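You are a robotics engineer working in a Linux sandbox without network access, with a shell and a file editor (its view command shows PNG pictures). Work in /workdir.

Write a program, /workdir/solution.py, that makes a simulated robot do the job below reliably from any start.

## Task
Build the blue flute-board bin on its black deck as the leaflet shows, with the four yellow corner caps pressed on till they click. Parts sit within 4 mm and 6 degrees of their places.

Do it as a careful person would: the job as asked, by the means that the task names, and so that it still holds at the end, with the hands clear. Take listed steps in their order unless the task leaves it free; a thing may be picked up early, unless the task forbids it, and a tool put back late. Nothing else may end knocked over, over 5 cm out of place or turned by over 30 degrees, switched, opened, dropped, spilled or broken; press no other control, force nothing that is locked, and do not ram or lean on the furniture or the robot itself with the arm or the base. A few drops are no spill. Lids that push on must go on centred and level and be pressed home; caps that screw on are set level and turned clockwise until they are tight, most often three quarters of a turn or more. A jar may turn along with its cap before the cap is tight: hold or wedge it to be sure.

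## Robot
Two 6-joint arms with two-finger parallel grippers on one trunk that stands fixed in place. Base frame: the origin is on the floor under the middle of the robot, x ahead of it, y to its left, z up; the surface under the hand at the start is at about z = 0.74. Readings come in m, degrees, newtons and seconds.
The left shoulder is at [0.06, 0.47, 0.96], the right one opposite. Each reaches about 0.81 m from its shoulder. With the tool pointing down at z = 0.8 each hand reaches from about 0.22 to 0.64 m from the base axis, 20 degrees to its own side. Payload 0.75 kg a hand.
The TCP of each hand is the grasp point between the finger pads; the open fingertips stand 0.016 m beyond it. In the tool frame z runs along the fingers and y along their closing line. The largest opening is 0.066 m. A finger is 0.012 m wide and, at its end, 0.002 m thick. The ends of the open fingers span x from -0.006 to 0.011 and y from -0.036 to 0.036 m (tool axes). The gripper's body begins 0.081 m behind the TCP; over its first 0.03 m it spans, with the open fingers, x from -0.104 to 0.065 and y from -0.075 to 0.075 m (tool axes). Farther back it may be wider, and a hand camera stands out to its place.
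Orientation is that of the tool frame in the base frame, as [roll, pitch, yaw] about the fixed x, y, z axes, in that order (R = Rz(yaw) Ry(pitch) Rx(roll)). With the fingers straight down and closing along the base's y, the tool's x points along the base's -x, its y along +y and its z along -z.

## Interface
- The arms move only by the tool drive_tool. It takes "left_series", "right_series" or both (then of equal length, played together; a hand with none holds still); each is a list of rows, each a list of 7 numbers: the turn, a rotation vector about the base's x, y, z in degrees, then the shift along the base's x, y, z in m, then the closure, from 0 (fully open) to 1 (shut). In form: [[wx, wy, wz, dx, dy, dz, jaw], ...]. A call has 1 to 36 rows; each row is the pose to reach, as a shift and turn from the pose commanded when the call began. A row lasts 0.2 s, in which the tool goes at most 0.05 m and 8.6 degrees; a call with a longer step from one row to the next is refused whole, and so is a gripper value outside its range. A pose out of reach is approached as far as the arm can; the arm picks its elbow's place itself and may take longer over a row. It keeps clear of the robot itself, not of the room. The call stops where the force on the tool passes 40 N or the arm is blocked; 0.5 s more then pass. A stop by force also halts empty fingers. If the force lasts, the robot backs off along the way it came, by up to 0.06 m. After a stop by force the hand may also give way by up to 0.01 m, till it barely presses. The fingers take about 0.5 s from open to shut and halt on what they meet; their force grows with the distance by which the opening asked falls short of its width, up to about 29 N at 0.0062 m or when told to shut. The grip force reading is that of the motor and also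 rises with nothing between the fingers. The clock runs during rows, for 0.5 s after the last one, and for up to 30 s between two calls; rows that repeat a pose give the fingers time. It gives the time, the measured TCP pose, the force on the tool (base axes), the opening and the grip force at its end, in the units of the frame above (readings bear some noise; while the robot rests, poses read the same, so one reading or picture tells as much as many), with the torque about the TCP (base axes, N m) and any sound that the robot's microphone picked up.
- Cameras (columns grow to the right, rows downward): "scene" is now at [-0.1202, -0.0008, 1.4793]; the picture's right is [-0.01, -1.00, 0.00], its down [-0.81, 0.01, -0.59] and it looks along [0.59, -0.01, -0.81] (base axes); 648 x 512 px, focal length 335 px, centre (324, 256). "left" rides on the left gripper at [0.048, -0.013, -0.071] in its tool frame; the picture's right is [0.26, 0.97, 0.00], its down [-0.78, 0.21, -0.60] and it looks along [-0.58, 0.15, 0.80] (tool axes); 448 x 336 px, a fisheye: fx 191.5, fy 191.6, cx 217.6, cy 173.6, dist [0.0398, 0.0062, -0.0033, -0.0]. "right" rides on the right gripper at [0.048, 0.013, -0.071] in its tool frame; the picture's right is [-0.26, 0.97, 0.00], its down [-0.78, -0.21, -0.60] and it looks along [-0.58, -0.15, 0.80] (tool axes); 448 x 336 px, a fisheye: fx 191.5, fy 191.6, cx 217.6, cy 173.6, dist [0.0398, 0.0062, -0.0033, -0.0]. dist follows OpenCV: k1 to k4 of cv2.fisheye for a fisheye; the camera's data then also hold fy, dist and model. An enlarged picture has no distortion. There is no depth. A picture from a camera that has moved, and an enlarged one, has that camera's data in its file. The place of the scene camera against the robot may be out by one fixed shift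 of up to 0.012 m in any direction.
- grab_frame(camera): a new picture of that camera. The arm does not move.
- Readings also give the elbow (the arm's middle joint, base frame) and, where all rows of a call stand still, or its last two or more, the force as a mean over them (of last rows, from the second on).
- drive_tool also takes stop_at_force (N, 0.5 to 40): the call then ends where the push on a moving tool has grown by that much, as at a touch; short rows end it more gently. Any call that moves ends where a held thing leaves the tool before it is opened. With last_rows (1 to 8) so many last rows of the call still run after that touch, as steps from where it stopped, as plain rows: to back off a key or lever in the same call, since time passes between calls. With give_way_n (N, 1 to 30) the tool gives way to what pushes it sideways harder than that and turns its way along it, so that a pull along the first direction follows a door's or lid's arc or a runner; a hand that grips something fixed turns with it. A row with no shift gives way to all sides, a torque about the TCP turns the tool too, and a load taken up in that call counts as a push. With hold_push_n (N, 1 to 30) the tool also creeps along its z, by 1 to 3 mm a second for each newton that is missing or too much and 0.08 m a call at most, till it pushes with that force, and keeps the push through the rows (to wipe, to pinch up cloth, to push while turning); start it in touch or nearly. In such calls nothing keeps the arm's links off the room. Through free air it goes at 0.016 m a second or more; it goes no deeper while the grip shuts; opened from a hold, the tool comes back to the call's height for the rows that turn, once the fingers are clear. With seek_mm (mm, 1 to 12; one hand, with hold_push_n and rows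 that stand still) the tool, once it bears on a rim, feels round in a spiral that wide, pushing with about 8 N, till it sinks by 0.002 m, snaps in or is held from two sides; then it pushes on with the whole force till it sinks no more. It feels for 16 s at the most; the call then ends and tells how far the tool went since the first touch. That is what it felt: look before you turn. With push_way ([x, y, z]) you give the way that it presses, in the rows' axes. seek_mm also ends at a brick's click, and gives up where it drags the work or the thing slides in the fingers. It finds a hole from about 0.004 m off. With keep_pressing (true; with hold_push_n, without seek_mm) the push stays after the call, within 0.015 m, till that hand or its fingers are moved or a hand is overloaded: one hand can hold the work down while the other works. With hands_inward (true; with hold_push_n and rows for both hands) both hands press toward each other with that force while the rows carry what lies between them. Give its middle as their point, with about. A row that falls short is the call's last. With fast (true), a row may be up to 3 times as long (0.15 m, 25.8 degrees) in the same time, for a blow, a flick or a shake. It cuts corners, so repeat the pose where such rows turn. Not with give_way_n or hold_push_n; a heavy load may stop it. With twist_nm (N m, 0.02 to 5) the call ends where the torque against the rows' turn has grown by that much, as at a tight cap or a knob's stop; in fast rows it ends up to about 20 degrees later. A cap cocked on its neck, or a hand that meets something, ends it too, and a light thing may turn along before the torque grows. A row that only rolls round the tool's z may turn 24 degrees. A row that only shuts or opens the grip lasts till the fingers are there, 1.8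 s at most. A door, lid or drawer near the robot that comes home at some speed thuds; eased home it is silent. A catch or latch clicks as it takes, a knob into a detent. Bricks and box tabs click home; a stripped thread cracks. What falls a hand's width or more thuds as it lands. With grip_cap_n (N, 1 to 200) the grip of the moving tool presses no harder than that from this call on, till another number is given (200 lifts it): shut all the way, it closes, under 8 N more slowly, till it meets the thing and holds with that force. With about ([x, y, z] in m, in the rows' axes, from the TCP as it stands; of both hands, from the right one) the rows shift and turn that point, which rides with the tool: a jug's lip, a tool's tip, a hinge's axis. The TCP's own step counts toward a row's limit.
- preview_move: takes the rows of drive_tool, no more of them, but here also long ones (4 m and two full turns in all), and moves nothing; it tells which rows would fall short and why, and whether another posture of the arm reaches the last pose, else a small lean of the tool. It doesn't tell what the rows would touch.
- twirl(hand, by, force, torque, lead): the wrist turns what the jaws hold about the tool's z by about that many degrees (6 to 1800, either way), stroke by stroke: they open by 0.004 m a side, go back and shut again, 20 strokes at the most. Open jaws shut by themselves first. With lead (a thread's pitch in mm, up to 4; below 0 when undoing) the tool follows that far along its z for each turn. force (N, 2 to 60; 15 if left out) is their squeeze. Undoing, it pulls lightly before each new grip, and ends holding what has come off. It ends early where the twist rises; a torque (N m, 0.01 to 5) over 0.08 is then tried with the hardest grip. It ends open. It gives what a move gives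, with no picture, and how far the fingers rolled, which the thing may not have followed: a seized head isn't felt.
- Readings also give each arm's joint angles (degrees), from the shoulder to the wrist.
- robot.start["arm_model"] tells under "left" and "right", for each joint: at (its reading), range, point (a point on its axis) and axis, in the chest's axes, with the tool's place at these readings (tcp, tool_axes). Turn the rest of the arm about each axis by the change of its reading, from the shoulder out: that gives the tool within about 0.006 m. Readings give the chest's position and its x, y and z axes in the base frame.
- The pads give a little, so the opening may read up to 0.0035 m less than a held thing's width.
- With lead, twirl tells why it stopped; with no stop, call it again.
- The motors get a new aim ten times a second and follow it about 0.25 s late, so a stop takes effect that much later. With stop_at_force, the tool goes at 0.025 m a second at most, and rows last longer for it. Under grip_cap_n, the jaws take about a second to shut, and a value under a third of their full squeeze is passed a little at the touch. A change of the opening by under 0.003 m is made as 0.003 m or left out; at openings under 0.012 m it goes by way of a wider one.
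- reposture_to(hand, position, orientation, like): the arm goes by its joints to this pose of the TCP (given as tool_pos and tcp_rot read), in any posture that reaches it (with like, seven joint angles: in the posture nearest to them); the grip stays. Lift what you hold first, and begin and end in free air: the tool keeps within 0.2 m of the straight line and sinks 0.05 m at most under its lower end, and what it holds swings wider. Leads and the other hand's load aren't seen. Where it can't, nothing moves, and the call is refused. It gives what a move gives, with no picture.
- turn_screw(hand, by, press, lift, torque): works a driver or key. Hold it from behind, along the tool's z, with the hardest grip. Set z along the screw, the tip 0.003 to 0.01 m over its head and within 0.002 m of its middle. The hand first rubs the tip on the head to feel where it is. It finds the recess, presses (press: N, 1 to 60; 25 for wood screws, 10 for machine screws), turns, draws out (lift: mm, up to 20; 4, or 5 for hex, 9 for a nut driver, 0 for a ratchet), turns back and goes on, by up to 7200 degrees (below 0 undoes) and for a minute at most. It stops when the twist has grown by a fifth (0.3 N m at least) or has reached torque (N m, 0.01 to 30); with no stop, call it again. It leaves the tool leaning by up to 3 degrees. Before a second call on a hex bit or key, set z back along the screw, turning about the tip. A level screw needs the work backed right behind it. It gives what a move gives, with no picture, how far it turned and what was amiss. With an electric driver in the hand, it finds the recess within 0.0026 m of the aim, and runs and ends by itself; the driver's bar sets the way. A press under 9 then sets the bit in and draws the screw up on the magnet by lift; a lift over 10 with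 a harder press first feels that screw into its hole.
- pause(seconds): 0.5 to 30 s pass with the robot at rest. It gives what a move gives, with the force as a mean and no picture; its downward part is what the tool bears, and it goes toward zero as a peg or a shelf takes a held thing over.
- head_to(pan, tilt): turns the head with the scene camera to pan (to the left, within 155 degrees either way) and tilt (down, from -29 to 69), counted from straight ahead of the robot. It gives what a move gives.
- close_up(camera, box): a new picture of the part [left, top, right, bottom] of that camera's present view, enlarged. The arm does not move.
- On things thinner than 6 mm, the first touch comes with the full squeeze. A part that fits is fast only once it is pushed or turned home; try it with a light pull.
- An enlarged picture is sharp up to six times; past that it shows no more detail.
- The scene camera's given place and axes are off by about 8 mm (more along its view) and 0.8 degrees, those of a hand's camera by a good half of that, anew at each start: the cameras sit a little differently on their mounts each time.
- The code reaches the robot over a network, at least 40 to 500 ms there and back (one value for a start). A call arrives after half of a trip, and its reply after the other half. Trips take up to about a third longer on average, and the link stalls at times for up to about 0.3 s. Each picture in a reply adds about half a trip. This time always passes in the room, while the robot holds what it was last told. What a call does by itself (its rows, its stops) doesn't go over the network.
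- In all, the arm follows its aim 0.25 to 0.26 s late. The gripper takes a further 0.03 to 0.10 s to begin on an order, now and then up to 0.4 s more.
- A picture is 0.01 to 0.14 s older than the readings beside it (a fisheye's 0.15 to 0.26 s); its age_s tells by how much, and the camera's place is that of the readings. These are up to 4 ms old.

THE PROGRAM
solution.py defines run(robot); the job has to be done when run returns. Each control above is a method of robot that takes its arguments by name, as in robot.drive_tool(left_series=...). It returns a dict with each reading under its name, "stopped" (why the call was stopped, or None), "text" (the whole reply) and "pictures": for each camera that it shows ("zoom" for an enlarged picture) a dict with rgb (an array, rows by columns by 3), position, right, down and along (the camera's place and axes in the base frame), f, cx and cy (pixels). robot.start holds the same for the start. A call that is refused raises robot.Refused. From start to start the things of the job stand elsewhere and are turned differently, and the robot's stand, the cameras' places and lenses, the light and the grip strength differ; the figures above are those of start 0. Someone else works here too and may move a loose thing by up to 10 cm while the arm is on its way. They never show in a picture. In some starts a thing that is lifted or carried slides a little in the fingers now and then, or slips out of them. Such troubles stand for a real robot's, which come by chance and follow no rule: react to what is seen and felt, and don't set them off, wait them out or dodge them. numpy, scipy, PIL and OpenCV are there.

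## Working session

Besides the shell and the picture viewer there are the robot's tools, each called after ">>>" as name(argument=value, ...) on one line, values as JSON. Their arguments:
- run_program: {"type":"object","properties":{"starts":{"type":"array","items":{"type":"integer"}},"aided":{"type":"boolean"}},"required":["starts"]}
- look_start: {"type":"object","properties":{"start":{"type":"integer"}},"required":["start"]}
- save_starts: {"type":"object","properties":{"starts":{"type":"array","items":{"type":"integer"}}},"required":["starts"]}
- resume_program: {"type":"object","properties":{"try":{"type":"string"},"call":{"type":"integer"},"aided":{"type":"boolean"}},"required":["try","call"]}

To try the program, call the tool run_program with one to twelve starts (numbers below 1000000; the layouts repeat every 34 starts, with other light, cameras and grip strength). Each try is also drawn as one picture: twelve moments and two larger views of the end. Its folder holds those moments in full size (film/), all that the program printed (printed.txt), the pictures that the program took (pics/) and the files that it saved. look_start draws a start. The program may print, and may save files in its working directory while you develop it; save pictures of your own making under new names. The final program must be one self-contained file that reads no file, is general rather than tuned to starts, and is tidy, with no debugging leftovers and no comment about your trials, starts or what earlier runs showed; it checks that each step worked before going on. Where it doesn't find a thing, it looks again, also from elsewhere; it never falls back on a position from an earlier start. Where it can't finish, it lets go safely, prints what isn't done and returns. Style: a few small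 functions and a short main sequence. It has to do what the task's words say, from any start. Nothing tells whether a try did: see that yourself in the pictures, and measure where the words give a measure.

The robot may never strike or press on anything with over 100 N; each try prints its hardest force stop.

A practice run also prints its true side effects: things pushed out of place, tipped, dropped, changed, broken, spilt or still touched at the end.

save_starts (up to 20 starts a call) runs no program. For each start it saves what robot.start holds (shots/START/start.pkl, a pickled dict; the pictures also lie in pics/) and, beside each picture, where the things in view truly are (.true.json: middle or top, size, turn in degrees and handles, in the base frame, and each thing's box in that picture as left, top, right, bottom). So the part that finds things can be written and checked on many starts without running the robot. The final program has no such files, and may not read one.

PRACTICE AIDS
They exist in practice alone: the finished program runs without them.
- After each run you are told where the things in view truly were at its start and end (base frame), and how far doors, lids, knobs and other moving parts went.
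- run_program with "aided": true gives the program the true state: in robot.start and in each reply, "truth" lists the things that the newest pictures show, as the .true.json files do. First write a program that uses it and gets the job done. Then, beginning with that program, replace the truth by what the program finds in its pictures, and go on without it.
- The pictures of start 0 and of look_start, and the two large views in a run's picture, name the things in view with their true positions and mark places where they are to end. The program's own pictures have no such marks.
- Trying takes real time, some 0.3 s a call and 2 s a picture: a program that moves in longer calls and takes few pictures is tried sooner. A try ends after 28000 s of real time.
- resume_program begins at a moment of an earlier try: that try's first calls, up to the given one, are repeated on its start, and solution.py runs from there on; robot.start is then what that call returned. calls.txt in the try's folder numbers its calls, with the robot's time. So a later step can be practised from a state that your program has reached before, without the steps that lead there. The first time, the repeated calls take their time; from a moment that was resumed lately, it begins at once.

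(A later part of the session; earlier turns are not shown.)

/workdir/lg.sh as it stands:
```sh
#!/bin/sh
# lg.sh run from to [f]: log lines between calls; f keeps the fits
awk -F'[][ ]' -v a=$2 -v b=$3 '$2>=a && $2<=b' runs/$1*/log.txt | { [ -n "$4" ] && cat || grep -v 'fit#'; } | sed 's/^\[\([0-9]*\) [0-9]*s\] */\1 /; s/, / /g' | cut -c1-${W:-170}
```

```bash
cd /workdir && cat src/f_survey.py src/g_planning.py
```

```text
# ---------------------------------------------------------------- finding things

COLOURS = 'table', 'black', 'grey', 'blue', 'yellow', 'brown'
MAP_POINTS = stack(*np.meshgrid(*(a + CELL * np.arange(n) for a, n in zip(MAP_CORNER, MAP_SHAPE[::-1]))), TABLE)
SCENE_DOUBT, LYING_DOUBT, STORED_DOUBT = (8, 8, 12, 0.8, 0.8, 0.8), (4, 4, 0.3, 0.1, 0.1, 2), (1.5, 1, 0.3, 0.7, 0.7, 2)
FOUND = 0.4


class TopView:
    """The colours in some pictures of one camera, laid out on the map of the table."""

    def __init__(self, pictures):
        self.eye = pictures[0].camera.T[:3, 3]
        rgb, self.unseen = np.zeros((*MAP_SHAPE, 3)), np.ones(MAP_SHAPE, bool)
        for picture in pictures:
            pixels = picture.project(MAP_POINTS)
            shown = picture.shows(pixels)
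            rgb[shown], self.unseen[shown] = sample(picture.rgb, pixels)[shown] * picture.camera.gains, False
        self.masks = colour_masks(rgb)

    def paint(self, bodies, whole=True):
        """Where the bodies appear, each with the number of its colour."""
        labels = np.zeros(MAP_SHAPE, np.uint8)
        for body in sorted(bodies, key=lambda b: (b.parent is not None, -norm(b.T[:3, 3] - self.eye))):
            T, number = body.T, COLOURS.index(body.colour) if body.colour in COLOURS else 1
            for piece in body.shape.pieces if whole else body.shape.coloured:
                rays = apply(T, piece) - self.eye
                spots = self.eye + rays * (TABLE - self.eye[2]) / np.minimum(rays[:, 2:], -10)
                if rays[:, 2].mean() < -20:
                    cv2.fillConvexPoly(labels, cv2.convexHull(cells(spots)), number)
        return labels

    def evidence(self, others):
        """For each colour, what a cell counts inside a thing's outline; for the table's, what it counts round it."""
        unknown = self.unseen | (grown(self.paint(others), 2) > 0)
        inside = [np.where(unknown, 0.25, self.masks[colour]) for colour in COLOURS[1:]]
        return np.float32([np.where(unknown, -0.15, self.masks['table'] - 1), *inside])

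    def match(self, evidence, group, T, reach):
        """The best score of a group, whose first member carries the rest, within reach of T, and where that is."""
        before, group[0].local = group[0].local, T
        labels, group[0].local = self.paint(group, whole=False), before
        outline = cv2.dilate(labels, np.ones((9, 9)))
        x, y, width, height = cv2.boundingRect(outline)
        labels, outline = (a[y:y + height, x:x + width] for a in (labels, outline))
        steps, scores, inside = int(reach / CELL), np.zeros((1, 1), np.float32), np.count_nonzero(labels)
        ring = np.count_nonzero(outline) - inside
        for number in np.unique(labels[outline > 0]):
            weight = 1 / inside if number else np.clip(1 / inside, 0.5 / ring, 1.4 / ring)
            window = cv2.getRectSubPix(evidence[number], (width + 2 * steps, height + 2 * steps),
                                       (x + (width - 1) / 2, y + (height - 1) / 2))
            scores = scores + weight * cv2.matchTemplate(window, np.float32((outline > 0) & (labels == number)), cv2.TM_CCORR)
        _, score, _, where = cv2.minMaxLoc(scores)
        return score, shift(*(np.array(where) - steps) * CELL * 0.95) @ T

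    def search(self, evidence, group, places, reach):
        """The best match of a group at any turn within reach of the places."""
        yaws = np.arange(0, 360 if len(group) > 1 else 360 / len(group[0].kind.twins), 8)
        found = [self.match(evidence, group, on_table(x, y, yaw), reach) for x, y, _ in places for yaw in yaws]
        for step in (3, 1):
            best = sorted(found, key=lambda match: -match[0])[:step]
            found = [self.match(evidence, group, T @ spin(z=k * step), 10 * step) for _, T in best for k in range(-2, 3)]
        return max(found, key=lambda match: match[0], default=(0, None))


def doubts(rig, things):
    return {t: STORED_DOUBT if t.parent else LYING_DOUBT for t in things if t.parent is not rig.deck and not rig.holder(t)}


def follow_moves(rig, view):
    """Finds the things that have been moved."""
    for thing in [thing for thing in rig.things if not thing.parent]:
        group = rig.on(thing)
        evidence = view.evidence([solid for solid in rig.solids() if solid not in group])
        here = view.match(evidence, group, thing.T, 2)[0]
        score, T = view.search(evidence, group, [thing.T[:3, 3]], 130)
        if score > max(FOUND, here + 0.06):
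            thing.local = T


def missing(rig):
    return [kind for kind, count in COUNTS.items() for _ in range(count - len(rig.all(kind)))]


def find_missing(rig, view, kinds=COUNTS):
    """Adds what the view shows of the things that are not known."""
    for kind in kinds:
        while kind in missing(rig):
            first, evidence = Thing(kind), view.evidence(rig.solids())
            group = [first, *(Thing(part, place, first) for part, place in LOADS.get(kind, ()))]
            reach = 90 if kind in LOADS else 310
            places = box(np.arange(170 + reach, 790, 2 * reach), np.arange(reach - 620, 700, 2 * reach), (0,))
            likely = read(distances(evidence[COLOURS.index(kind.colour)] > 0.8), places) < 1.5 * reach
            score, first.local = view.search(evidence, group, places[likely], reach)
            if score < FOUND:
                break
            rig.things += group


def chart_room(rig, view):
    """Maps the free top of the table. The robot's platform hides it in front; what does so at the back rises steeply."""
    top = np.uint8((view.masks['table'] > 0.3) | (grown(view.paint(rig.things), 8) > 0))
    top = cv2.morphologyEx(cv2.morphologyEx(top, cv2.MORPH_CLOSE, np.ones((7, 7))), cv2.MORPH_OPEN, np.ones((21, 21)))
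    labels = cv2.connectedComponents(top)[1]
    rig.floor = labels == read(labels, rig.deck.T[:3, 3])
    front = MAP_POINTS[0, int(np.median(rig.floor[200:-200].argmax(1))), 0]
    platform = Body('platform', PLATFORM, local=shift(np.clip(0.85 * (front - 209), -25, 25)))
    rig.room = np.maximum(3 * distances(rig.floor | (MAP_POINTS[..., 0] < 620)), relief([platform]))


def groove_darkness(rig, picture, T):
    """How much darker than its flanks a groove on the +x side of a post at T would be; a little if it is hidden."""
    marks = np.vstack([box((7, 8.5), (-1, 0, 1), (112.1,)), box((10.1,), (0,), range(60, 110, 10))])
    rows = np.stack([apply(T, marks + [0, y, 0]) for y in (0, 5.5, -5.5)])
    seen = ~hidden_by(rig.solids(), picture.camera.T[:3, 3], rows.reshape(-1, 3)).reshape(3, -1).any(0)
    groove, *flanks = sample(picture.tones, picture.project(rows)).mean(2)
    return np.mean([*(1 - groove / np.minimum(*flanks))[seen], 0.08])


def orient_posts(rig, picture, posts):
    """Turns each post's model so that its grooves lie on the two darkest sides; tells whether any had to be turned."""
    first, tried = {post: post.local for post in posts}, {post: [] for post in posts}
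    for angle in (0, 90, 180, 270):
        rig.accept({post: first[post] @ spin(z=angle) for post in posts})
        rig.fit([picture], posts, doubts(rig, posts))
        for post in posts:
            tried[post].append((sum(groove_darkness(rig, picture, post.T @ spin(z=a)) for a in (0, 90)), angle, post.local))
    best = {post: max(tried[post]) for post in posts}
    rig.accept({post: best[post][2] for post in posts})
    return any(angle for _, angle, _ in best.values())


def place_scene_camera(rig, pictures):
    """Corrects the scene camera's pose by the large things, whose sizes are known, and maps the table."""
    find_missing(rig, TopView(pictures), (RACK, DECK, STAND))
    if len(rig.things) < 12:
        raise Trouble('the deck, the stand or the rack is not to be seen')
    for reach in (10, 0):
        rig.fit(pictures, rig.things, {rig.scene: SCENE_DOUBT, **doubts(rig, rig.things)}, reach)
    view = TopView(pictures)
    find_missing(rig, view)
    chart_room(rig, view)


def survey(rig):
    """Brings all that is known of the table up to date from the scene camera."""
    pictures = [rig.picture(rig.scene, box((200, 800), (y - 210, y + 210), (TABLE,)), 0) for y in (-400, 0, 400)]
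    if rig.floor is None:
        place_scene_camera(rig, pictures)
    view = TopView(pictures)
    follow_moves(rig, view)
    find_missing(rig, view)
    lying = [thing for thing in rig.things if not rig.holder(thing)]
    rig.fit(pictures, lying, doubts(rig, lying), 6)
    posts = [post for post in rig.all(POST) if post.parent in rig.all(STAND)]
    if posts:
        orient_posts(rig, rig.picture(rig.scene, corners_of(*posts), 4), posts)


# ---------------------------------------------------------------- planning

FINGER_SKIN = FINGERS[0].skin(10)
GRIPPER_SKIN = np.vstack([GRIPPER.skin(14) * [1.08, 1.04, 1] + [0, 0, 4], box((36, 50, 68), (-28, -10, 10, 28), (-66, -95))])
GRIP_COST = 3.0
Way = namedtuple('Way', 'arm part grasp seat cost tilt', defaults=[0])


def has_room(poses, kind, heights):
    """Whether the gripper, open for that kind of part, stays above the relief at each pose."""
    finger = FINGER_SKIN + [0, kind.width / 2 + 10, 0]
    points = spread(np.float32(poses), np.float32(np.vstack([finger, finger * [1, -1, 1], GRIPPER_SKIN])))
    return (points[..., 2] - TABLE > read(heights, points)).all(-1)


def strain(arm, poses):
    """What each pose costs the arm; infinite where it is out of reach."""
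    costs, near = np.full(len(poses), np.inf), norm(arm.wrist(poses), axis=1) < 640
    if near.any():
        aims = arm.corrected(poses[near], inv(arm.error))
        span, (roll, pitch, twist) = norm(arm.wrist(aims), axis=1), abs(arm.inverse(aims)[:, 3:]).T
        cost = 2 * ramp(span, 555, 595) ** 2 + ramp(pitch, 40, 18) + ramp(roll, 45, 110) + 2 * ramp(twist, 80, 150)
        fine = (span > 160) & (span < 595) & (pitch > 18) & (pitch < 118) & (roll < 110) & (twist < 150)
        costs[near] = np.where(fine, cost, np.inf)
    return costs


def surroundings(rig, *without):
    """The relief of all that is not on the deck."""
    return np.maximum(rig.room, relief(t for t in rig.things if not (t.rides_on(rig.deck) or rig.holder(t) or t in without)))


def picks(rig, part):
    """The arms and grasps that can take a part, the deck aside; each with the tilt sideways that suits it best."""
    if rig.holder(part):
        return [Way(rig.holder(part), part, inv(part.T) @ rig.holder(part).hand.T, None, 0)]
    kind, heights, found = part.kind, surroundings(rig, part), []
    for arm, (grasp, cost) in itertools.product(rig.arms, kind.holds):
        poses = part.T @ grasp @ spin(x=kind.tilts)
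        costs = np.where(has_room(poses, kind, heights), cost + strain(arm, poses) + np.abs(kind.tilts) / 4, np.inf)
        if costs.min() < np.inf:
            found.append(Way(arm, part, grasp, None, costs.min(), kind.tilts[costs.argmin()]))
    return found


def ways_to(rig, kind, seats):
    """All ways to take a part of that kind and set it in one of the seats."""
    parts = [t for t in rig.all(kind) if t.seat is None]
    parts = [t for t in parts if rig.holder(t)] or [t for t in parts if t.parent is rig.deck] or parts
    places, built = np.concatenate([seat @ kind.twins for seat in seats]), relief(rig.on(rig.deck))
    return [way._replace(seat=seat) for part in parts for way in picks(rig, part)
            for seat in places[has_room(rig.deck.T @ places @ way.grasp, kind, built)]]


def costs_with(ways, decks):
    """What each way costs with the deck at each of the poses."""
    known = {}
    for way in ways:
        tool = way.seat @ shift(z=way.part.kind.gates[0]) @ way.grasp
        key = way.arm, (tool.round(2) + 0.0).tobytes()
        if key not in known:
            known[key] = np.float32(strain(way.arm, decks @ tool))
        yield way.cost + known[key]


def best_way(rig, ways, deck):
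    """The cheapest way that has room both at the part and at its seat with the deck at that pose, and its cost."""
    costs, built, around = np.ravel(list(costs_with(ways, deck[None]))), relief(rig.on(rig.deck)), surroundings(rig)
    for k in np.argsort(costs)[:np.isfinite(costs).sum()]:
        way = ways[k]
        if (has_room(deck @ way.seat @ way.grasp, way.part.kind, around)
                and has_room(rig.deck.T @ inv(deck) @ way.part.T @ way.grasp, way.part.kind, built)):
            return way, costs[k]
    return None, np.inf


def gaps(poses, points, mask):
    """How far the points stay from the mask under each pose."""
    chart = distances(mask)
    return np.concatenate([read(chart, spread(some, points)).min(1) for some in np.array_split(poses, 20)])


def footprint(kind):
    low, high = kind.shape.corners.min(0), kind.shape.corners.max(0)
    return box(*(np.linspace(low[k], high[k], int((high - low)[k] / 22) + 2) for k in (0, 1)), (0,))


def deck_poses(rig):
    """The deck's present pose and all others that have room, with a price for coming near other things."""
    own, points = relief([rig.deck]) > 0, footprint(DECK)
    fixed = relief(rig.on(*rig.all(STAND)) + rig.on(*rig.all(RACK))) > 0
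    barred = fixed | (grown(rig.floor | own, 16) == 0) | (rig.room > 0)
    poses = on_table(*box(range(210, 700, 18), range(-400, 450, 18), range(0, 360, 9)).T)
    poses = poses[read(distances(barred), poses[:, :3, 3]) > 85]
    poses = np.concatenate([[rig.deck.T], poses[gaps(poses, points, barred) > 7]])
    to_fixed, to_loose = gaps(poses, points, barred), gaps(poses, points, relief(rig.loose()) > 0)
    return poses, 1.5 * ramp(to_fixed, 30, 5) + ramp(to_loose, 30, 5) + 6 * (to_loose < 5)


def handles(rig):
    """The ways to take hold of the deck, by a sill or by a part that is in it."""
    found = []
    for part in rig.on(rig.deck):
        heights = relief(t for t in rig.on(rig.deck) if t is not part)
        found += [Way(arm, part, grasp, inv(rig.deck.T) @ part.T, cost) for grasp, cost in part.kind.handles
                  if has_room(part.T @ grasp, part.kind, heights) for arm in rig.arms if not rig.on(arm.grip)]
    return found


def drag_graph(rig, poses, prices, holds):
    """Nodes are the deck's poses, first at rest and then once for each handle; links take hold, drag or let go."""
    count, around, links = len(poses), surroundings(rig), []
    marks = np.hstack([poses[:, :2, 3], 120 * poses[:, :2, 0]])
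    pairs = cKDTree(marks).query_pairs(28, output_type='ndarray')
    a, b = np.vstack([pairs, pairs[:, ::-1]]).T
    lengths = norm(marks[a] - marks[b], axis=1) / 200
    for k, way in enumerate(holds, 1):
        tools = poses @ way.seat @ way.grasp
        costs = strain(way.arm, tools)
        for some in np.array_split(np.flatnonzero(np.isfinite(costs)), 10):
            costs[some[~has_room(tools[some], way.part.kind, around)]] = np.inf
        fine = np.isfinite(costs)
        nodes, steps = np.flatnonzero(fine), fine[a] & fine[b]
        links += [(GRIP_COST + (way.cost + costs[nodes]) / 2, nodes, k * count + nodes),
                  (0.01 + prices[nodes], k * count + nodes, nodes),
                  (lengths[steps] * (1 + 3 * prices + costs)[b[steps]], k * count + a[steps], k * count + b[steps])]
    weights, sources, targets = (np.concatenate(column) for column in zip(*links))
    return csr_matrix((weights, (sources, targets)), shape=[count * (len(holds) + 1)] * 2)


def best_drag(rig, ways):
    """The handle and path of the first drag toward the best pose for the open seats; none if the deck is there."""
    (poses, prices), holds = deck_poses(rig), handles(rig)
    efforts, before = dijkstra(drag_graph(rig, poses, prices, holds), indices=0, return_predecessors=True)
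    goals = np.flatnonzero(np.isfinite(efforts[:len(poses)]))
    goals = goals[::len(goals) // 2500 + 1]
    by_seat = {}
    for way, costs in zip(ways, costs_with(ways, poses[goals])):
        key = tuple(way.seat[:3, 3].round())
        by_seat[key] = np.minimum(by_seat.get(key, np.inf), costs)
    costs = np.array(list(by_seat.values()))
    totals = efforts[goals] + costs.min(0) + np.minimum(costs - np.nan_to_num(costs.min(0)), GRIP_COST).sum(0)
    for node in goals[np.argsort(totals)[:min(300, np.isfinite(totals).sum())]]:
        if best_way(rig, ways, poses[node])[0]:
            trail = []
            while node > 0:
                trail, node = [divmod(node, len(poses))] + trail, before[node]
            first = list(itertools.takewhile(lambda step: step[0], trail))
            return (holds[first[0][0] - 1], poses[[step[1] for step in first]]) if first else (None, None)
    raise Trouble('the deck cannot be brought within reach')


def way_aside(rig, part, path):
    """A way to lay a small part down well away from the deck's path and from all other things."""
    busy = (surroundings(rig, part) > 0) | ~rig.floor
    busy[tuple(cells(spread(path, footprint(DECK))).reshape(-1, 2).T[::-1])] = True
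    spots = on_table(*box(range(220, 700, 20), range(-640, 660, 20), range(0, 360, 30)).T)
    room = gaps(spots, footprint(part.kind), busy)
    spots, prices = spots[room > 15], (4 * ramp(room, 60, 15) + 4 * ramp(abs(spots[:, 1, 3]), 450, 100))[room > 15]
    built, around = relief(rig.on(rig.deck)), np.maximum(surroundings(rig, part), relief(rig.on(rig.deck)))
    for way in sorted(picks(rig, part), key=lambda way: way.cost):
        costs = prices + strain(way.arm, spots @ way.grasp)
        for spot in spots[np.argsort(costs)[:min(50, np.isfinite(costs).sum())]]:
            if has_room(part.T @ way.grasp, part.kind, built) and has_room(spot @ way.grasp, part.kind, around):
                return way._replace(seat=spot)
    return None


def in_the_way(rig, path):
    """The small parts that the deck would push on its path."""
    points = spread(path, footprint(DECK))
    return [part for part in rig.loose() if read(relief([part]), points).any()]
```

```bash
cd /workdir && cat src/h_handling.py src/i_main.py; cat trace_run.py
```

```text
# ---------------------------------------------------------------- handling

HAND_DOUBT, FIRST_DOUBT, MOUNT_DOUBT = (3, 3, 3, 1, 1, 1), (15, 15, 12, 4, 4, 4), (4, 4, 8, 0.5, 0.5, 0.5)
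HELD_DOUBT, SEATED_DOUBT = (3, 0.7, 3, 0.8, 3, 0.8), (0.2, 0.2, 0.3, 0.5, 0.5, 0.3)
CEILING = TABLE + 150
SEEN, WELL_SEEN = 0.42, 0.6


def calibrate(arm):
    """Finds how the hand's camera sits from the fingers in its picture, over a background that shows them."""
    nominal = arm.camera.local
    arm.anchor()
    for step in (0, 50, 50, 50):
        arm.move(shift(y=step * np.sign(arm.shoulder[1])) @ arm.hand.T)
        matches = arm.rig.fit([arm.rig.picture(arm.camera)], arm.fingers, {arm.camera: MOUNT_DOUBT}, 12)
        if all(share(matches, finger) > 0.5 for finger in arm.fingers):
            return
        arm.camera.local = nominal


def get_bearings(arm):
    """Finds where the hand truly is from all that its camera sees; returns the picture."""
    rig = arm.rig
    picture, lying = rig.picture(arm.camera), [thing for thing in rig.things if not rig.holder(thing)]
    for reach in (30, 10):
        rig.fit([picture], lying, {arm.hand: FIRST_DOUBT}, reach)
    return picture


def between_jaws(T):
    """What the shut jaws leave of a small pose in the tool's axes: a slide and a turn along their faces."""
    return pose(T[:3, 3] * [1, 0, 1], turn_between(np.eye(4), T) * [0, 1, 0])


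def look(arm, groups, spots, reach=0, others=(), also=()):
    """Measures the hand, what it holds and some groups of things in close views of the spots; each group must show."""
    rig, bodies = arm.rig, [*itertools.chain(*groups), *others]
    pictures = [rig.picture(arm.camera), rig.picture(arm.camera, spots), rig.picture(rig.scene, spots)]
    posts = [post for post in rig.seated(POST) if post in bodies]
    rig.accept({arm.grip: between_jaws(arm.grip.local), **{post: post.seat for post in posts}})
    free = {arm.hand: HAND_DOUBT, arm.grip: HELD_DOUBT, **doubts(rig, bodies), **dict.fromkeys(posts, SEATED_DOUBT), **dict(also)}
    best = before = {body: body.local for body in free}
    best_share = SEEN
    for wide, more in ((reach, 1), (10, 2), (25, 4)):
        matches = rig.fit(pictures, bodies, {body: [d * more if d >= 1 else d for d in free[body]] for body in free}, wide)
        least = min(share(matches, *group) for group in groups)
        if least > best_share:
            best, best_share = {body: body.local for body in free}, least + 0.1
        rig.accept(before)
        if least > WELL_SEEN:
            break
    rig.accept(best)
    if best is before:
        raise Trouble(f'the {min(groups, key=lambda group: share(matches, *group))[0].name} is not where it was')


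def travel(arm, T):
    """Goes up, across and down, so that the fingers and what they hold clear everything."""
    hanging = arm.hand.T[2, 3] - corners_of(*arm.fingers, *arm.rig.on(arm.grip))[:, 2].min()
    for stop in (raised(arm.hand.T, CEILING + hanging), raised(T, CEILING + hanging), T):
        if norm(stop - arm.hand.T) > 3:
            arm.move(stop)
        arm.anchor()


def park(arm):
    side = np.sign(arm.shoulder[1])
    rest = placed(grip_pose(-20 * side), (280, 560 * side, 1080))
    if norm(rest - arm.hand.T) > 20:
        travel(arm, rest)


def look_around(rig):
    """Seeks the things that are missing with the hands' cameras, from one place after another."""
    for (x, y, towards), arm in itertools.product([(330, 220, -100), (480, 260, -45), (330, 440, -70)], rig.arms[::-1]):
        if missing(rig) and not rig.on(arm.grip):
            side = np.sign(arm.shoulder[1])
            arm.open_to(OPENING)
            travel(arm, placed(grip_pose(towards * side), (x, y * side, 980)))
            find_missing(rig, TopView([get_bearings(arm)]))
            park(arm)


def grip(arm, part, grasp):
    """Comes down on a part, looking again as it nears, and shuts the fingers on it."""
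    rig = arm.rig
    group = rig.on(rig.deck) if part.rides_on(rig.deck) else [part]
    near = [thing for thing in rig.things if thing not in group and norm((thing.T - part.T)[:2, 3]) < 250]
    spots = apply(part.T @ grasp, box((-45, 45), (-30, 30), (-15, 45)))
    arm.open_to(part.kind.width + 20)
    travel(arm, raised(shift(z=60) @ part.T @ grasp, CEILING))
    get_bearings(arm)
    look(arm, [group], spots, 8, near)
    for height in (30, 0):
        arm.settle(shift(z=height) @ part.T @ grasp, 1.5)
        look(arm, [group], spots, 5 * (height > 0), near)
    arm.settle(part.T @ grasp, 1)
    arm.open_to(0)
    arm.grip.local = np.eye(4)
    if abs(arm.opening - part.kind.width + 1) > 2.5:
        raise Trouble(f'the {part.name} is not between the fingers')


def let_go(arm, kind):
    arm.open_to(kind.width + 18)
    arm.move(shift(z=40) @ arm.hand.T, 12)


def take(way):
    arm, part = way.arm, way.part
    grip(arm, part, way.grasp @ spin(x=way.tilt))
    part.parent, part.seat, part.local = arm.grip, None, between_jaws(inv(arm.hand.T) @ part.T @ way.grasp) @ inv(way.grasp)
    arm.move(shift(z=45) @ arm.hand.T, 8)
    look(arm, [[part]], corners_of(part), 6)


def carry_to(arm, part, T):
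    """Where the hand must be for the part to be at T."""
    return T @ inv(part.T) @ arm.hand.T


def lay_down(arm, part, spot):
    travel(arm, carry_to(arm, part, spot @ shift(z=40)))
    get_bearings(arm)
    look(arm, [[part]], corners_of(part), 6)
    arm.move(carry_to(arm, part, spot @ shift(z=8)), 8)
    arm.move(carry_to(arm, part, spot @ shift(z=-6)), 2, free=False)
    part.parent, part.local = None, spot
    let_go(arm, part.kind)


def place_of(rig, seat):
    """Where a seat on the deck is, shifted as the tops of the posts beside it lean."""
    beside = [post for post in rig.seated(POST) if norm((post.seat - seat)[:2, 3]) < 110]
    leans = [(post.local - post.seat)[:2] @ [0, 0, 112, 1] for post in beside]
    return rig.deck.T @ shift(*np.mean(leans or [(0, 0)], 0)) @ seat


def over(arm, part, seat, height):
    return carry_to(arm, part, place_of(arm.rig, seat) @ shift(z=height))


def offset(arm, part, seat, reach=0):
    """How far each corner of a held part's foot is from where it belongs, in the seat's axes."""
    rig, foot = arm.rig, part.kind.foot
    spots = np.vstack([apply(part.T, foot), apply(rig.deck.T @ seat @ shift(z=part.kind.gates[0]), foot)])
    look(arm, [[part], rig.on(rig.deck)], spots, reach)
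    return apply(inv(place_of(rig, seat)) @ part.T, foot) - foot


def engage(arm, part, seat, gate):
    """Lines a held part up just above a gate, by sight, and lowers it till it has entered."""
    for attempt in range(10):
        arm.move(over(arm, part, seat, gate + 20), 15)
        arm.move(over(arm, part, seat, gate + 4), 2)
        if abs(offset(arm, part, seat)[:, :2]).max() < 0.8 + 0.15 * attempt:
            arm.move(over(arm, part, seat, max(gate - 8, 2)), 2, free=False)
            heights = offset(arm, part, seat)[:, 2]
            if heights.max() < gate - 3:
                return
            if np.ptp(heights) > 3:  # the end that is caught juts out farther than it seemed
                part.local = part.local @ shift(2 * np.sign(part.kind.foot[heights.argmax(), 0]))
    raise Trouble(f'the {part.name} does not enter its seat')


def push_home(arm, part, seat):
    """Slides an entered part down and presses till it is seen to be home or, if it is a cap, till it clicks."""
    if (inv(arm.rig.deck.T @ seat) @ part.T)[2, 3] > 8:
        arm.move(over(arm, part, seat, 3), 5, free=False)
    for force in (10, 15, 20, 26, 32):
        arm.press(force)
        if arm.rig.clicked if part.kind is CAP else offset(arm, part, seat, 4)[:, 2].max() < 2:
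            return
    raise Trouble(f'the {part.name} does not go home')


def check_seated(arm, part):
    """Measures a part that has been let go in its seat; one that stands off it counts as not set."""
    rig, corners = arm.rig, part.shape.corners
    look(arm, [[part], [t for t in rig.on(rig.deck) if t is not part]], corners_of(part), also={part: (1.5, 1.5, 3, 1, 1, 1)})
    if norm(apply(part.local, corners) - apply(part.seat, corners), axis=1).max() > 4 and part.kind is not CAP:
        part.seat = None
        raise Trouble(f'the {part.name} stands off its seat')
    part.local = part.seat


def insert(arm, part, seat):
    rig = arm.rig
    travel(arm, over(arm, part, seat, max(part.kind.gates[0] + 35, CEILING - TABLE - seat[2, 3])))
    get_bearings(arm)
    offset(arm, part, seat, 8)
    rig.clicked = False
    for gate in part.kind.gates:
        engage(arm, part, seat, gate)
    push_home(arm, part, seat)
    part.parent, part.local, part.seat = rig.deck, seat, seat
    let_go(arm, part.kind)
    check_seated(arm, part)


def drag(way, path):
    """Slides the deck along a path by one of its handles."""
    arm, deck = way.arm, way.arm.rig.deck
    grip(arm, way.part, way.grasp)
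    held = inv(deck.T) @ arm.hand.T
    joints = np.array([arm.joints, *(arm.joints_for(T @ held) for T in path[1:])])
    joints[1:-1] = (joints[:-2] + joints[1:-1] + joints[2:]) / 3
    arm.follow([a + (b - a) * t for a, b in zip(joints, joints[1:]) for t in (1 / 3, 2 / 3, 1)], free=False)
    arm.press(5)
    T = arm.hand.T @ inv(held)
    deck.local = on_table(*T[:2, 3], heading(T[:3, 0]))
    let_go(arm, way.part.kind)


# ---------------------------------------------------------------- the job

def open_seats(rig):
    """The kind of part that is next, and its seats that are still empty."""
    for kind, seats in STEPS:
        seats = [seat for seat in seats if all(norm((seat - part.seat)[:3, 3]) > 4 for part in rig.seated(kind))]
        if seats:
            return kind, seats
    return None, []


def advance(rig, kind, seats):
    """Sets one part, or moves the deck or a small part in its way so that one can be set."""
    ways = ways_to(rig, kind, seats)
    if not ways:
        look_around(rig)
        raise Trouble(f'no {kind.name} can be taken')
    way, cost = best_way(rig, ways, rig.deck.T)
    handle, path = best_drag(rig, ways) if not way or cost > min(way.cost for way in ways) + 1.5 else (None, None)
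    if not handle:
        if not rig.holder(way.part):
            take(way)
        return insert(way.arm, way.part, way.seat)
    for part in in_the_way(rig, path):
        aside = way_aside(rig, part, path)
        if aside and not rig.on(aside.arm.grip):
            take(aside)
            return lay_down(aside.arm, part, aside.seat)
    return drag(handle, path)


def back_off(rig):
    """After trouble, each hand keeps a part that it still holds and opens on anything else."""
    for arm in rig.arms:
        for part in rig.on(arm.grip):
            if arm.opening < part.kind.width - 3:
                rig.things.remove(part)
        if not rig.on(arm.grip):
            arm.open_to(arm.opening + 15 * (arm.closure == 1))


def take_stock(rig):
    first = rig.floor is None
    for arm in rig.arms:
        park(arm)
    survey(rig)
    if first:
        look_around(rig)
    return open_seats(rig)


def give_up(rig):
    """Sets down what the hands hold, takes them clear and tells what is left to do."""
    for arm in rig.arms:
        with suppress(Trouble, rig.robot.Refused):
            for part in rig.on(arm.grip):
                way = way_aside(rig, part, rig.deck.T[None])
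                if way:
                    lay_down(arm, part, way.seat)
            park(arm)
    left = [f'{len(seats) - len(rig.seated(kind))} {kind.name}' for kind, seats in STEPS if len(seats) > len(rig.seated(kind))]
    print('Not finished. Still to be set:', ', '.join(left))


def run(robot):
    rig, troubles = Rig(robot), 0
    for arm in rig.arms:
        calibrate(arm)
    for _ in range(70):
        try:
            kind, seats = take_stock(rig)
            if not seats:
                return print('The bin is built.')
            advance(rig, kind, seats)
        except (Trouble, robot.Refused) as trouble:
            print('Trouble:', trouble)
            back_off(rig)
            troubles += 1
            if troubles > 3:
                break
    give_up(rig)
"""runs sol.run with logging; resumes when RESUME is set"""
import os
os.environ['OMP_NUM_THREADS']=os.environ['OPENBLAS_NUM_THREADS']='1'
import sys,time,traceback,numpy as np,cv2,sol as S,dbg,off
from dbg import log
cv2.setNumThreads(1)
def v6(T): return np.r_[T[:3,3],S.turn_between(np.eye(4),T)].round(1).tolist()
def flat(T): return '(%.0f,%.0f,%.0f)'%(*T[:2,3],S.heading(T[:3,0]))
def wrap(name,before=None,after=None):
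    f=getattr(S,name)
    def g(*a,**k):
        if before: before(*a,**k)
        r=f(*a,**k)
        if after: after(r,*a,**k)
        return r
    setattr(S,name,g)
def way(w): return '%s %s %s lean %.0f head %.0f tilt %d cost %.1f'%(w.arm.side,w.part.name,flat(w.part.T),S.arccos(-w.grasp[2,2]),S.heading(-(w.part.T@w.grasp)[:3,0]),w.tilt,w.cost)
def check(rig):
    """compares the model with the truth, when aided"""
    tr=rig.robot.truth
    if not tr: return
    bad=[]; T=[(t,b) for t in tr for b in off.things_of([t])]; pairs=[]
    for t,b in T:
        c=[m for m in rig.things if m.shape is b.shape]
        if c: pairs.append((t,b,min(c,key=lambda m:S.norm(S.apply(m.T,m.shape.middle)-1000*np.array(t['centre'])))))
        else: bad.append('missing '+b.name)
    P=np.array([S.apply(m.T,m.shape.middle) for t,b,m in pairs]); Q=1000*np.array([t['centre'] for t,b,m in pairs]); ok=S.norm(P-Q,axis=1)<45
    for _ in range(3):
        R=S.Rotation.align_vectors((Q[ok]-Q[ok].mean(0))*[1,1,0],(P[ok]-P[ok].mean(0))*[1,1,0])[0]; E=R.apply(P-P[ok].mean(0))+Q[ok].mean(0)-Q; E[:,2]=P[:,2]-Q[:,2]; d=S.norm(E,axis=1); ok=d<max(5,np.median(d)*2)
    yaw=R.as_rotvec(degrees=True)[2]
    for (t,b,m),e in zip(pairs,E):
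        per={S.POST:360,S.CAP:1}.get(b.kind,180); a=(S.heading(m.T[:3,0])+yaw-t['yaw']+per/2)%per-per/2
        if S.norm(e)>4 or abs(a)>4 or t.get('tilt',0)>2: bad.append('%s%s e%s a%.0f tilt%s'%(b.name,flat(b.T),e.round().tolist(),a,t.get('tilt')))
    if bad: log('  DIFFERS',bad)
def trace():
    wrap('survey',lambda rig:dbg.keep(S,rig),lambda r,rig:check(rig))
    wrap('take',lambda w:log('TAKE',way(w)))
    wrap('drag',lambda w,p:log('DRAG',way(w),flat(p[0]),'->',flat(p[-1]),len(p)))
    wrap('lay_down',lambda arm,part,spot:log('LAY',part.name,flat(spot)))
    wrap('insert',lambda arm,part,seat:log('INSERT',part.name,flat(seat),'joints',arm.joints_for(S.over(arm,part,seat,0)).round().astype(int).tolist()))
    wrap('offset',None,lambda r,arm,part,seat,*a:log('  offset',v6(S.inv(S.place_of(arm.rig,seat))@part.T),'grip',v6(arm.grip.local)[::2],'lean',v6(S.inv(arm.rig.deck.T@seat)@S.place_of(arm.rig,seat))[:2],'Fz',arm.force[2]))
    wrap('let_go',lambda arm,kind:None)
    k0=S.look
    def look(arm,groups,*a,**k):
        k0(arm,groups,*a,**k)
        for p in k.get('also',()): log('  seated',v6(S.inv(p.seat)@p.local))
    S.look=look
    p0=S.Arm.press; F=[]; y0=S.Arm.play
    def play(self,c,**k):
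        q=self.joints; r=y0(self,c,**k); F.append(self.force.tolist())
        if os.path.exists('/workdir/v/JOINTS'): log('    J moved',(self.joints-q).round(2),'lead',(self.inverse(self.command)-self.joints).round(2),'learnt',self.learnt[1:3].round(2),'F',self.force)
        return r
    S.Arm.play=play
    def press(self,f): z=self.hand.T[2,3]; p0(self,f); log('  press',f,'sank %.1f'%(z-self.hand.T[2,3]),'F',F[-2],'opening %.1f'%self.opening)
    S.Arm.press=press
    t0=S.Trouble.__init__
    def init(self,*a): t0(self,*a); log('TROUBLE',*a)
    S.Trouble.__init__=init
def run(robot,resume=None):
    trace()
    if resume:
        robot,rig=dbg.resume(S,robot,*resume); S.Rig.__new__=lambda *a:rig; S.Rig.__init__=lambda *a:None; S.calibrate=lambda a:None
    else: robot=dbg.hook(S,robot)
    try: S.run(robot)
    except Exception: log(traceback.format_exc()); raise
```

```bash
cd /workdir && cat dbg.py ov.py t5.py ed.py; ./lg.sh 028_start3 170 275
```

```text
"""development helpers: logging, overlays, recording of fits, truth"""
import os,sys,time,pickle,io,numpy as np,cv2
np.set_printoptions(linewidth=200,suppress=True,precision=2)
LOG=[None]; N=[0]; P=[0]; CALLS=[0]; T0=time.time()
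def log(*a):
    if LOG[0] is None: LOG[0]=open('log.txt','a',buffering=1)
    print('[%d %ds]'%(CALLS[0],time.time()-T0),*a,file=LOG[0])
def overlay(S,pic,bodies,solids,scale=1.5):
    im=cv2.resize(pic.rgb,None,fx=scale,fy=scale,interpolation=cv2.INTER_CUBIC); im=(255*(im/255.)**0.75).astype(np.uint8)
    e=S.Edges(pic,bodies,solids,False)
    if len(e.owner):
        f,s=e.contrasts(0); ok=((abs(f)<.8)&(s>.15)).any(1)
        for p,o in zip(e.pixels,ok): cv2.circle(im,tuple(((p+.5)*scale*16-8).astype(int)),13,(0,255,0) if o else (255,0,0),-1,cv2.LINE_AA,4)
    return im
def row(ims):
    H=max(i.shape[0] for i in ims); return np.hstack([np.pad(i,((0,H-i.shape[0]),(0,0),(0,0))) for i in ims])
def shapes(S):
    out={}
    for k,v in vars(S).items():
        if isinstance(v,S.Shape): out[k]=v
        elif isinstance(v,S.Kind): out[k+'.shape']=v.shape
    out['F0'],out['F1']=S.FINGERS
    return out
def dump(S,name,pictures,bodies,free,solids,reach):
    names={id(v):k for k,v in shapes(S).items()}; order=[]
    def ix(b):
        if b is None: return None
        if not any(b is o for o in order): ix(b.parent); order.append(b)
        return [b is o for o in order].index(True)
    rec=dict(pictures=[(ix(p.camera),p.info) for p in pictures],bodies=[ix(b) for b in bodies],free=[(ix(b),d) for b,d in free.items()],solids=[ix(b) for b in solids],reach=reach)
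    rec['tree']=[(b.name,names.get(id(b.shape)),b.colour,b.local,ix(b.parent),{k:v for k,v in vars(b).items() if k in ('gains',)}) for b in order]
    pickle.dump(rec,open(name,'wb'))
def load(S,name):
    rec=pickle.load(open(name,'rb')); sh=shapes(S); B=[]; run=os.path.dirname(os.path.dirname(name))
    for n,s,c,l,p,x in rec['tree']: b=S.Body(n,sh.get(s),c,l,None if p is None else B[p]); vars(b).update(x); B.append(b)
    files=sorted((f for f in os.listdir(run+'/pics') if f.endswith('.png') and not f.startswith('000_')),key=lambda f:int(f.split('_')[0]))
    pics=[S.Picture(B[c],dict(d,rgb=cv2.imread(os.path.join(run,'pics',d['file'] if isinstance(d['file'],str) else files[d['file']]))[...,::-1].copy())) for c,d in rec['pictures']]
    return pics,[B[k] for k in rec['bodies']],{B[k]:d for k,d in rec['free']},[B[k] for k in rec['solids']],rec['reach']
def delta(S,A,B): D=S.inv(A)@B; return np.r_[D[:3,3],S.turn_between(np.eye(4),D)]
def hook(S,robot):
    f0=S.fit; p0=S.Picture.__init__; os.makedirs('ov',exist_ok=True)
    for k,d in robot.start.get('pictures',{}).items(): d['file']='000_%s.png'%k
    def init(self,camera,data): p0(self,camera,data); self.info={k:v for k,v in data.items() if k!='rgb'}
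    S.Picture.__init__=init
    def fit(pictures,bodies,free,solids,reach=0):
        name='%03d'%N[0]; N[0]+=1; dump(S,'ov/%s.pkl'%name,pictures,bodies,free,solids,reach)
        before={b:b.local for b in free}; t=time.time(); r=f0(pictures,bodies,free,solids,reach); t=time.time()-t
        short=lambda b:b.name.split()[-1]
        log('fit#%s %.1fs'%(name,t),' '.join('%s=%.2f'%(short(b)[:2],S.share(r,b)) for b in r),'|',' '.join('%s[%s]'%(short(b),' '.join('%.1f'%v for v in delta(S,before[b],b.local))) for b in free if abs(delta(S,before[b],b.local)).max()>0.7))
        return r
    S.fit=fit
    class R:
        start=robot.start; Refused=robot.Refused; truth=None
        def __getattr__(s,k):
            def call(**a):
                CALLS[0]+=1; o=getattr(robot,k)(**a)
                for c,d in (o.get('pictures') or {}).items(): d['file']=P[0]; P[0]+=1
                if o.get('truth'): R.truth=o['truth']
                if k in ('drive_tool','reposture_to'):
                    known=('stops so far','t:','left_','right_','left joints','right joints','chest','head')
                    extra=[l[:150] for l in o['text'].split('\n') if not l.startswith(known)]
                    if extra: log('  says',extra)
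                return o
            return call
    return R()
def named(S):
    out=shapes(S); out.update({k:v for k,v in vars(S).items() if isinstance(v,S.Kind)}); return out
def keep(S,rig):
    names={id(v):k for k,v in named(S).items()}; names[id(rig.robot)]='robot'
    class Pk(pickle.Pickler):
        def persistent_id(s,o): return names.get(id(o))
    for c in (rig.scene,rig.left.camera,rig.right.camera): c.first.masks={}
    Pk(open('state_%d.pkl'%CALLS[0],'wb')).dump(rig); log('SURVEY')
def resume(S,robot,run,call):
    import glob
    robot=hook(S,robot); CALLS[0]=call; names=named(S); names['robot']=robot
    class Un(pickle.Unpickler):
        def persistent_load(s,k): return names[k]
    rig=Un(open(glob.glob('/workdir/runs/%s*/state_%d.pkl'%(run,call))[0],'rb')).load()
    for a in rig.arms: a.learnt=np.zeros(6)
    for t in rig.things:
        if t.parent is rig.deck and getattr(t,'seat',None) is None: t.seat=t.local
    return robot,rig
"""ov.py run fit-numbers...: refit and draw"""
import sys,glob,numpy as np,cv2,time,sol as S,dbg
run=glob.glob('runs/'+sys.argv[1]+'*')[0]; rows=[]; scale=1.2
for n in sys.argv[2:]:
    if n.startswith('x'): scale=float(n[1:]); continue
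    pics,bodies,free,solids,reach=dbg.load(S,'%s/ov/%03d.pkl'%(run,int(n.rstrip('p')))); before={b:b.local for b in free}
    if not n.endswith('p'):
        t=time.time(); r=S.fit(pics,bodies,free,solids,reach); print(n,'%.2fs'%(time.time()-t),[(b.name,round(float(S.share(r,b)),2)) for b in r],[(b.name,dbg.delta(S,before[b],b.local).round(1).tolist()) for b in free])
    rows.append(dbg.row([dbg.overlay(S,p,bodies,solids,scale) for p in pics]))
W=max(r.shape[1] for r in rows); cv2.imwrite('v/m.png',np.vstack([np.pad(r,((0,0),(0,W-r.shape[1]),(0,0))) for r in rows])[...,::-1])
"""replays the recorded surveys"""
import os
os.environ['OMP_NUM_THREADS']=os.environ['OPENBLAS_NUM_THREADS']='1'
import dbg,sol as S,numpy as np,cv2,pickle,time,glob,json,sys,trace_run as TR
from sol import *
ALL=[0,1,3,5,6,8,9,12,16,17,18,19]
S.Rig.clicked=False
def state(run,call='*'):
    names=dbg.named(S); names['robot']=None
    class Un(pickle.Unpickler):
        def persistent_load(s,k): return names[k]
    return Un(open(glob.glob(f'runs/{run}/state_{call}.pkl')[0],'rb')).load()
def replay(s,hands=True):
    rig=state(f'018_start{s}'); rec=pickle.load(open(f'runs/018_start{s}/survey.pkl','rb'))
    class R: truth=json.load(open(f'shots/{s}/pics/000_scene.true.json'))['things']
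    rig.robot=R; cams={'scene':rig.scene,'left':rig.left.camera,'right':rig.right.camera}; shown=[]
    def picture(camera,*a):
        name,data,reply=rec.pop(0); assert name==camera.name; shown.append(Picture(cams[name],data)); return shown[-1]
    rig.picture=picture; parked=rec[0][2]; survey(rig); first=[k.name for k in missing(rig)]
    while rec and hands and missing(rig):
        name,_,reply=rec[0]; rig.take(reply); arm=getattr(rig,name); seek_from_hand(arm) if hasattr(S,'seek_from_hand') else find_missing(rig,TopView([get_bearings(arm)]))
    rig.take(parked); rig.shown=shown
    return rig,first
if __name__=='__main__':
    TR.log=lambda *a:print('   ',*a)
    g0=S.groove_darkness; D=[]
    def g(*a): D.append(g0(*a)); return D[-1]
    S.groove_darkness=g
    s0=TopView.search; SC=[]
    def se(self,ev,group,*a): r=s0(self,ev,group,*a); SC.extend(['%s%.2f'%(group[0].name[:2],r[0])]*int(a[-1]!=130)); return r
    TopView.search=se
    for s in list(map(int,sys.argv[1:])) or ALL:
        t=time.time(); SC.clear(); rig,first=replay(s); d=np.array(D[-16:]).reshape(4,4); p=np.sort(np.array(D[-32:]).reshape(4,4,2).sum(2).T,1)
        print(s,'%.0fs'%(time.time()-t),first,'margins',(p[:,3]-p[:,2]).round(2),' '.join(SC)); TR.check(rig)
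        SC.clear(); c=dict(COUNTS); COUNTS[CAP]+=1; COUNTS[CHANNEL]+=1; find_missing(rig,TopView(rig.shown[:3])); COUNTS.update(c); print('      false',SC)
def sub(f,a,b,n=1):
    f=f if '.' in f else [p for p in __import__('glob').glob('src/%s_*.py'%f)][0]
    s=open(f).read(); assert a in s,(f,a); open(f,'w').write(s.replace(a,b,n))
def cut(f,a,b,new):
    """replaces from the text a up to (not including) the text b; b None is the end"""
    f=f if '.' in f else [p for p in __import__('glob').glob('src/%s_*.py'%f)][0]
    s=open(f).read(); i=s.index(a); j=len(s) if b is None else s.index(b,i); open(f,'w').write(s[:i]+new+s[j:])
193 INSERT post (-100,-70,0) joints [47 56 51 1 66 -30]
199 offset [-9.0 11.0 142.5 -0.1 0.3 1.4] grip [0.8 -0.8 -0.6] lean [0.0 0.0] Fz -6.7
204 offset [-1.1 -1.6 25.2 0.4 0.3 -1.3] grip [0.8 -0.8 -0.5] lean [-0.0 0.0] Fz 3.1
209 offset [-1.6 -1.2 24.9 -0.1 0.2 0.1] grip [0.9 -0.8 -0.6] lean [0.0 -0.0] Fz 3.7
214 offset [0.3 1.0 24.9 0.1 0.0 -0.1] grip [0.8 -0.7 -0.5] lean [0.0 0.0] Fz 4.0
218 offset [-0.4 0.2 14.0 0.1 0.2 -0.1] grip [0.8 -0.7 -0.5] lean [0.0 -0.0] Fz 2.3
221 press 10 sank 3.3 F [5.1 5.4 13.7] opening 19.1
224 offset [-0.4 0.3 0.4 0.2 0.4 0.0] grip [0.9 -0.8 -0.6] lean [0.0 0.0] Fz 7.5
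229 seated [-0.4 0.2 0.3 0.0 0.2 -0.1]
231 SURVEY
235 DRAG left deck (420,48,74) lean 10 head -106 tilt 0 cost 0.0 (420,48,74) -> (444,14,-153) 16
259 press 5 sank 0.0 F [5.4 -6.8 11.5] opening 7.6
263 SURVEY
267 DIFFERS ['post(562,6,116) e[-60.0 127.0 0.0] a89 tilt0']
267 DRAG left post (327,28,-64) lean 10 head 26 tilt 0 cost 0.0 (447,8,26) -> (426,32,-81) 13
```

```bash
cd /workdir && W=260 ./lg.sh 028_start3 231 300 f; cat off.py | head -40
```

```text
231 SURVEY
234 fit#072 1.5s ra=0.90 di=0.83 wa=0.86 wa=0.85 wa=0.85 wa=0.79 de=0.82 st=0.61 po=0.86 po=0.92 po=0.79 po=0.82 ca=0.68 ca=0.71 ca=0.65 ca=0.66 ch=0.93 ch=0.62 | 
235 fit#073 0.0s po=0.91 | 
235 fit#074 0.0s po=0.73 | 
235 fit#075 0.0s po=0.49 | 
235 fit#076 0.0s po=0.68 | 
235 DRAG left deck (420,48,74) lean 10 head -106 tilt 0 cost 0.0 (420,48,74) -> (444,14,-153) 16
239 fit#077 0.2s ra=0.00 di=0.00 wa=0.00 wa=0.00 wa=0.00 wa=0.00 de=0.86 st=0.19 po=0.00 po=0.40 po=0.00 po=0.69 ca=0.57 ca=0.31 ca=0.50 ca=0.00 ch=0.46 ch=0.47 | hand[-0.3 -6.0 2.1 0.7 0.1 -0.6]
239 fit#078 0.2s ra=0.00 di=0.00 wa=0.00 wa=0.00 wa=0.00 wa=0.00 de=0.86 st=0.19 po=0.00 po=0.40 po=0.00 po=0.68 ca=0.57 ca=0.31 ca=0.47 ca=0.00 ch=0.46 ch=0.47 | 
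242 fit#079 0.7s de=0.83 po=0.94 po=0.92 po=0.88 wa=0.87 ca=0.73 ca=0.61 ca=0.00 | 
246 fit#080 0.7s de=0.81 po=0.94 po=0.91 po=0.89 wa=0.86 ca=0.73 ca=0.56 ca=0.00 | cap[-0.7 0.6 0.0 0.0 -0.0 -0.0]
250 fit#081 0.5s de=0.79 po=0.93 po=0.92 po=0.87 wa=0.88 ca=0.78 ca=0.23 ca=0.00 | 
259 press 5 sank 0.0 F [5.4 -6.8 11.5] opening 7.6
263 SURVEY
266 fit#082 1.3s ra=0.90 di=0.83 wa=0.87 wa=0.84 wa=0.81 wa=0.79 de=0.76 st=0.60 po=0.89 po=0.84 po=0.21 po=0.88 ca=0.68 ca=0.70 ca=0.63 ca=0.66 ch=0.93 ch=0.60 | cap[1.5 -0.5 0.0 -0.0 0.0 0.0]
267 fit#083 0.0s po=0.88 | 
267 fit#084 0.0s po=0.73 | 
267 fit#085 0.0s po=0.48 | 
267 fit#086 0.0s po=0.69 | 
267 DIFFERS ['post(562,6,116) e[-60.0 127.0 0.0] a89 tilt0']
267 DRAG left post (327,28,-64) lean 10 head 26 tilt 0 cost 0.0 (447,8,26) -> (426,32,-81) 13
270 fit#087 0.2s ra=0.48 di=0.07 wa=0.00 wa=0.00 wa=0.62 wa=0.60 de=0.92 st=0.17 po=0.67 po=0.83 po=0.16 po=0.88 ca=0.00 ca=0.00 ca=0.58 ca=0.00 ch=0.00 ch=0.00 | hand[-5.2 -6.0 -1.9 0.7 -0.2 -0.3]
270 fit#088 0.2s ra=0.52 di=0.13 wa=0.00 wa=0.00 wa=0.62 wa=0.56 de=0.92 st=0.17 po=0.67 po=0.84 po=0.17 po=0.88 ca=0.00 ca=0.00 ca=0.60 ca=0.00 ch=0.00 ch=0.00 | 
273 fit#089 0.8s de=0.86 po=0.85 po=0.21 po=0.93 ca=0.71 ca=0.00 ca=0.86 ca=0.74 | 
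280 fit#090 0.8s de=0.88 po=0.87 po=0.18 po=0.94 ca=0.70 ca=0.00 ca=0.85 ca=0.73 | 
285 fit#091 0.6s de=0.87 po=0.88 po=0.23 po=0.94 ca=0.71 ca=0.00 ca=0.84 ca=0.75 | 
289 TROUBLE the post is not between the fingers
293 SURVEY
296 fit#092 1.4s ra=0.90 di=0.84 wa=0.87 wa=0.82 wa=0.83 wa=0.79 de=0.76 st=0.61 po=0.89 po=0.88 po=0.20 po=0.90 ca=0.71 ca=0.72 ca=0.65 ca=0.64 ch=0.93 ch=0.61 | 
297 fit#093 0.0s po=0.90 | 
297 fit#094 0.0s po=0.72 | 
297 fit#095 0.0s po=0.48 | 
297 fit#096 0.0s po=0.69 | 
297 DIFFERS ['post(562,6,116) e[-60.0 127.0 1.0] a89 tilt0']
297 DRAG left post (327,28,-64) lean 10 head 26 tilt 0 cost 0.0 (447,8,26) -> (408,32,-81) 13
300 fit#097 0.2s ra=0.58 di=0.12 wa=0.00 wa=0.00 wa=0.59 wa=0.66 de=0.89 st=0.17 po=0.66 po=0.80 po=0.21 po=0.89 ca=0.00 ca=0.00 ca=0.60 ca=0.00 ch=0.00 ch=0.00 | 
300 fit#098 0.2s ra=0.58 di=0.06 wa=0.00 wa=0.00 wa=0.59 wa=0.62 de=0.89 st=0.17 po=0.66 po=0.81 po=0.19 po=0.89 ca=0.00 ca=0.00 ca=0.62 ca=0.00 ch=0.00 ch=0.00 | 
"""offline helpers"""
import pickle,json,numpy as np,cv2,time,sol as S
from sol import *
np.set_printoptions(linewidth=200,suppress=True,precision=2)
KINDS={'bin deck':DECK,'grooved':POST,'long bin':LONG_WALL,'short bin':SHORT_WALL,'edge chan':CHANNEL,'corner cap':CAP}
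def things_of(truth):
    out=[]
    for t in truth:
        for k,kind in KINDS.items():
            if t['name'].startswith(k): out.append(Thing(kind,pose((t['centre'][0]*1000,t['centre'][1]*1000,t['foot_top_z'][0]*1000),(0,0,t['yaw']))))
    return out
def from_truth(rig,truth):
    rig.things=things_of(truth); of=lambda *k:[t for t in rig.things if t.kind in k]
    posts=sorted(of(POST),key=lambda t:-t.T[1,3]); walls=sorted(of(SHORT_WALL,LONG_WALL),key=lambda t:t.T[0,3])
    for kind,ps,turn in ((STAND,posts,0),(RACK,walls,-90)):
        P=np.array([p.T[:3,3] for p in ps]); h=Thing(kind,on_table(*P.mean(0)[:2],heading(P[-1]-P[0])+turn)); rig.things.append(h)
        for p in ps: p.ride_on(h)
    walls[0].kind,walls[0].name=DIVIDER,'divider'
def load(s):
    class R: start=pickle.load(open(f'shots/{s}/start.pkl','rb'))
    rig=Rig(R); return rig,json.load(open(f'shots/{s}/pics/000_scene.true.json'))['things']
```

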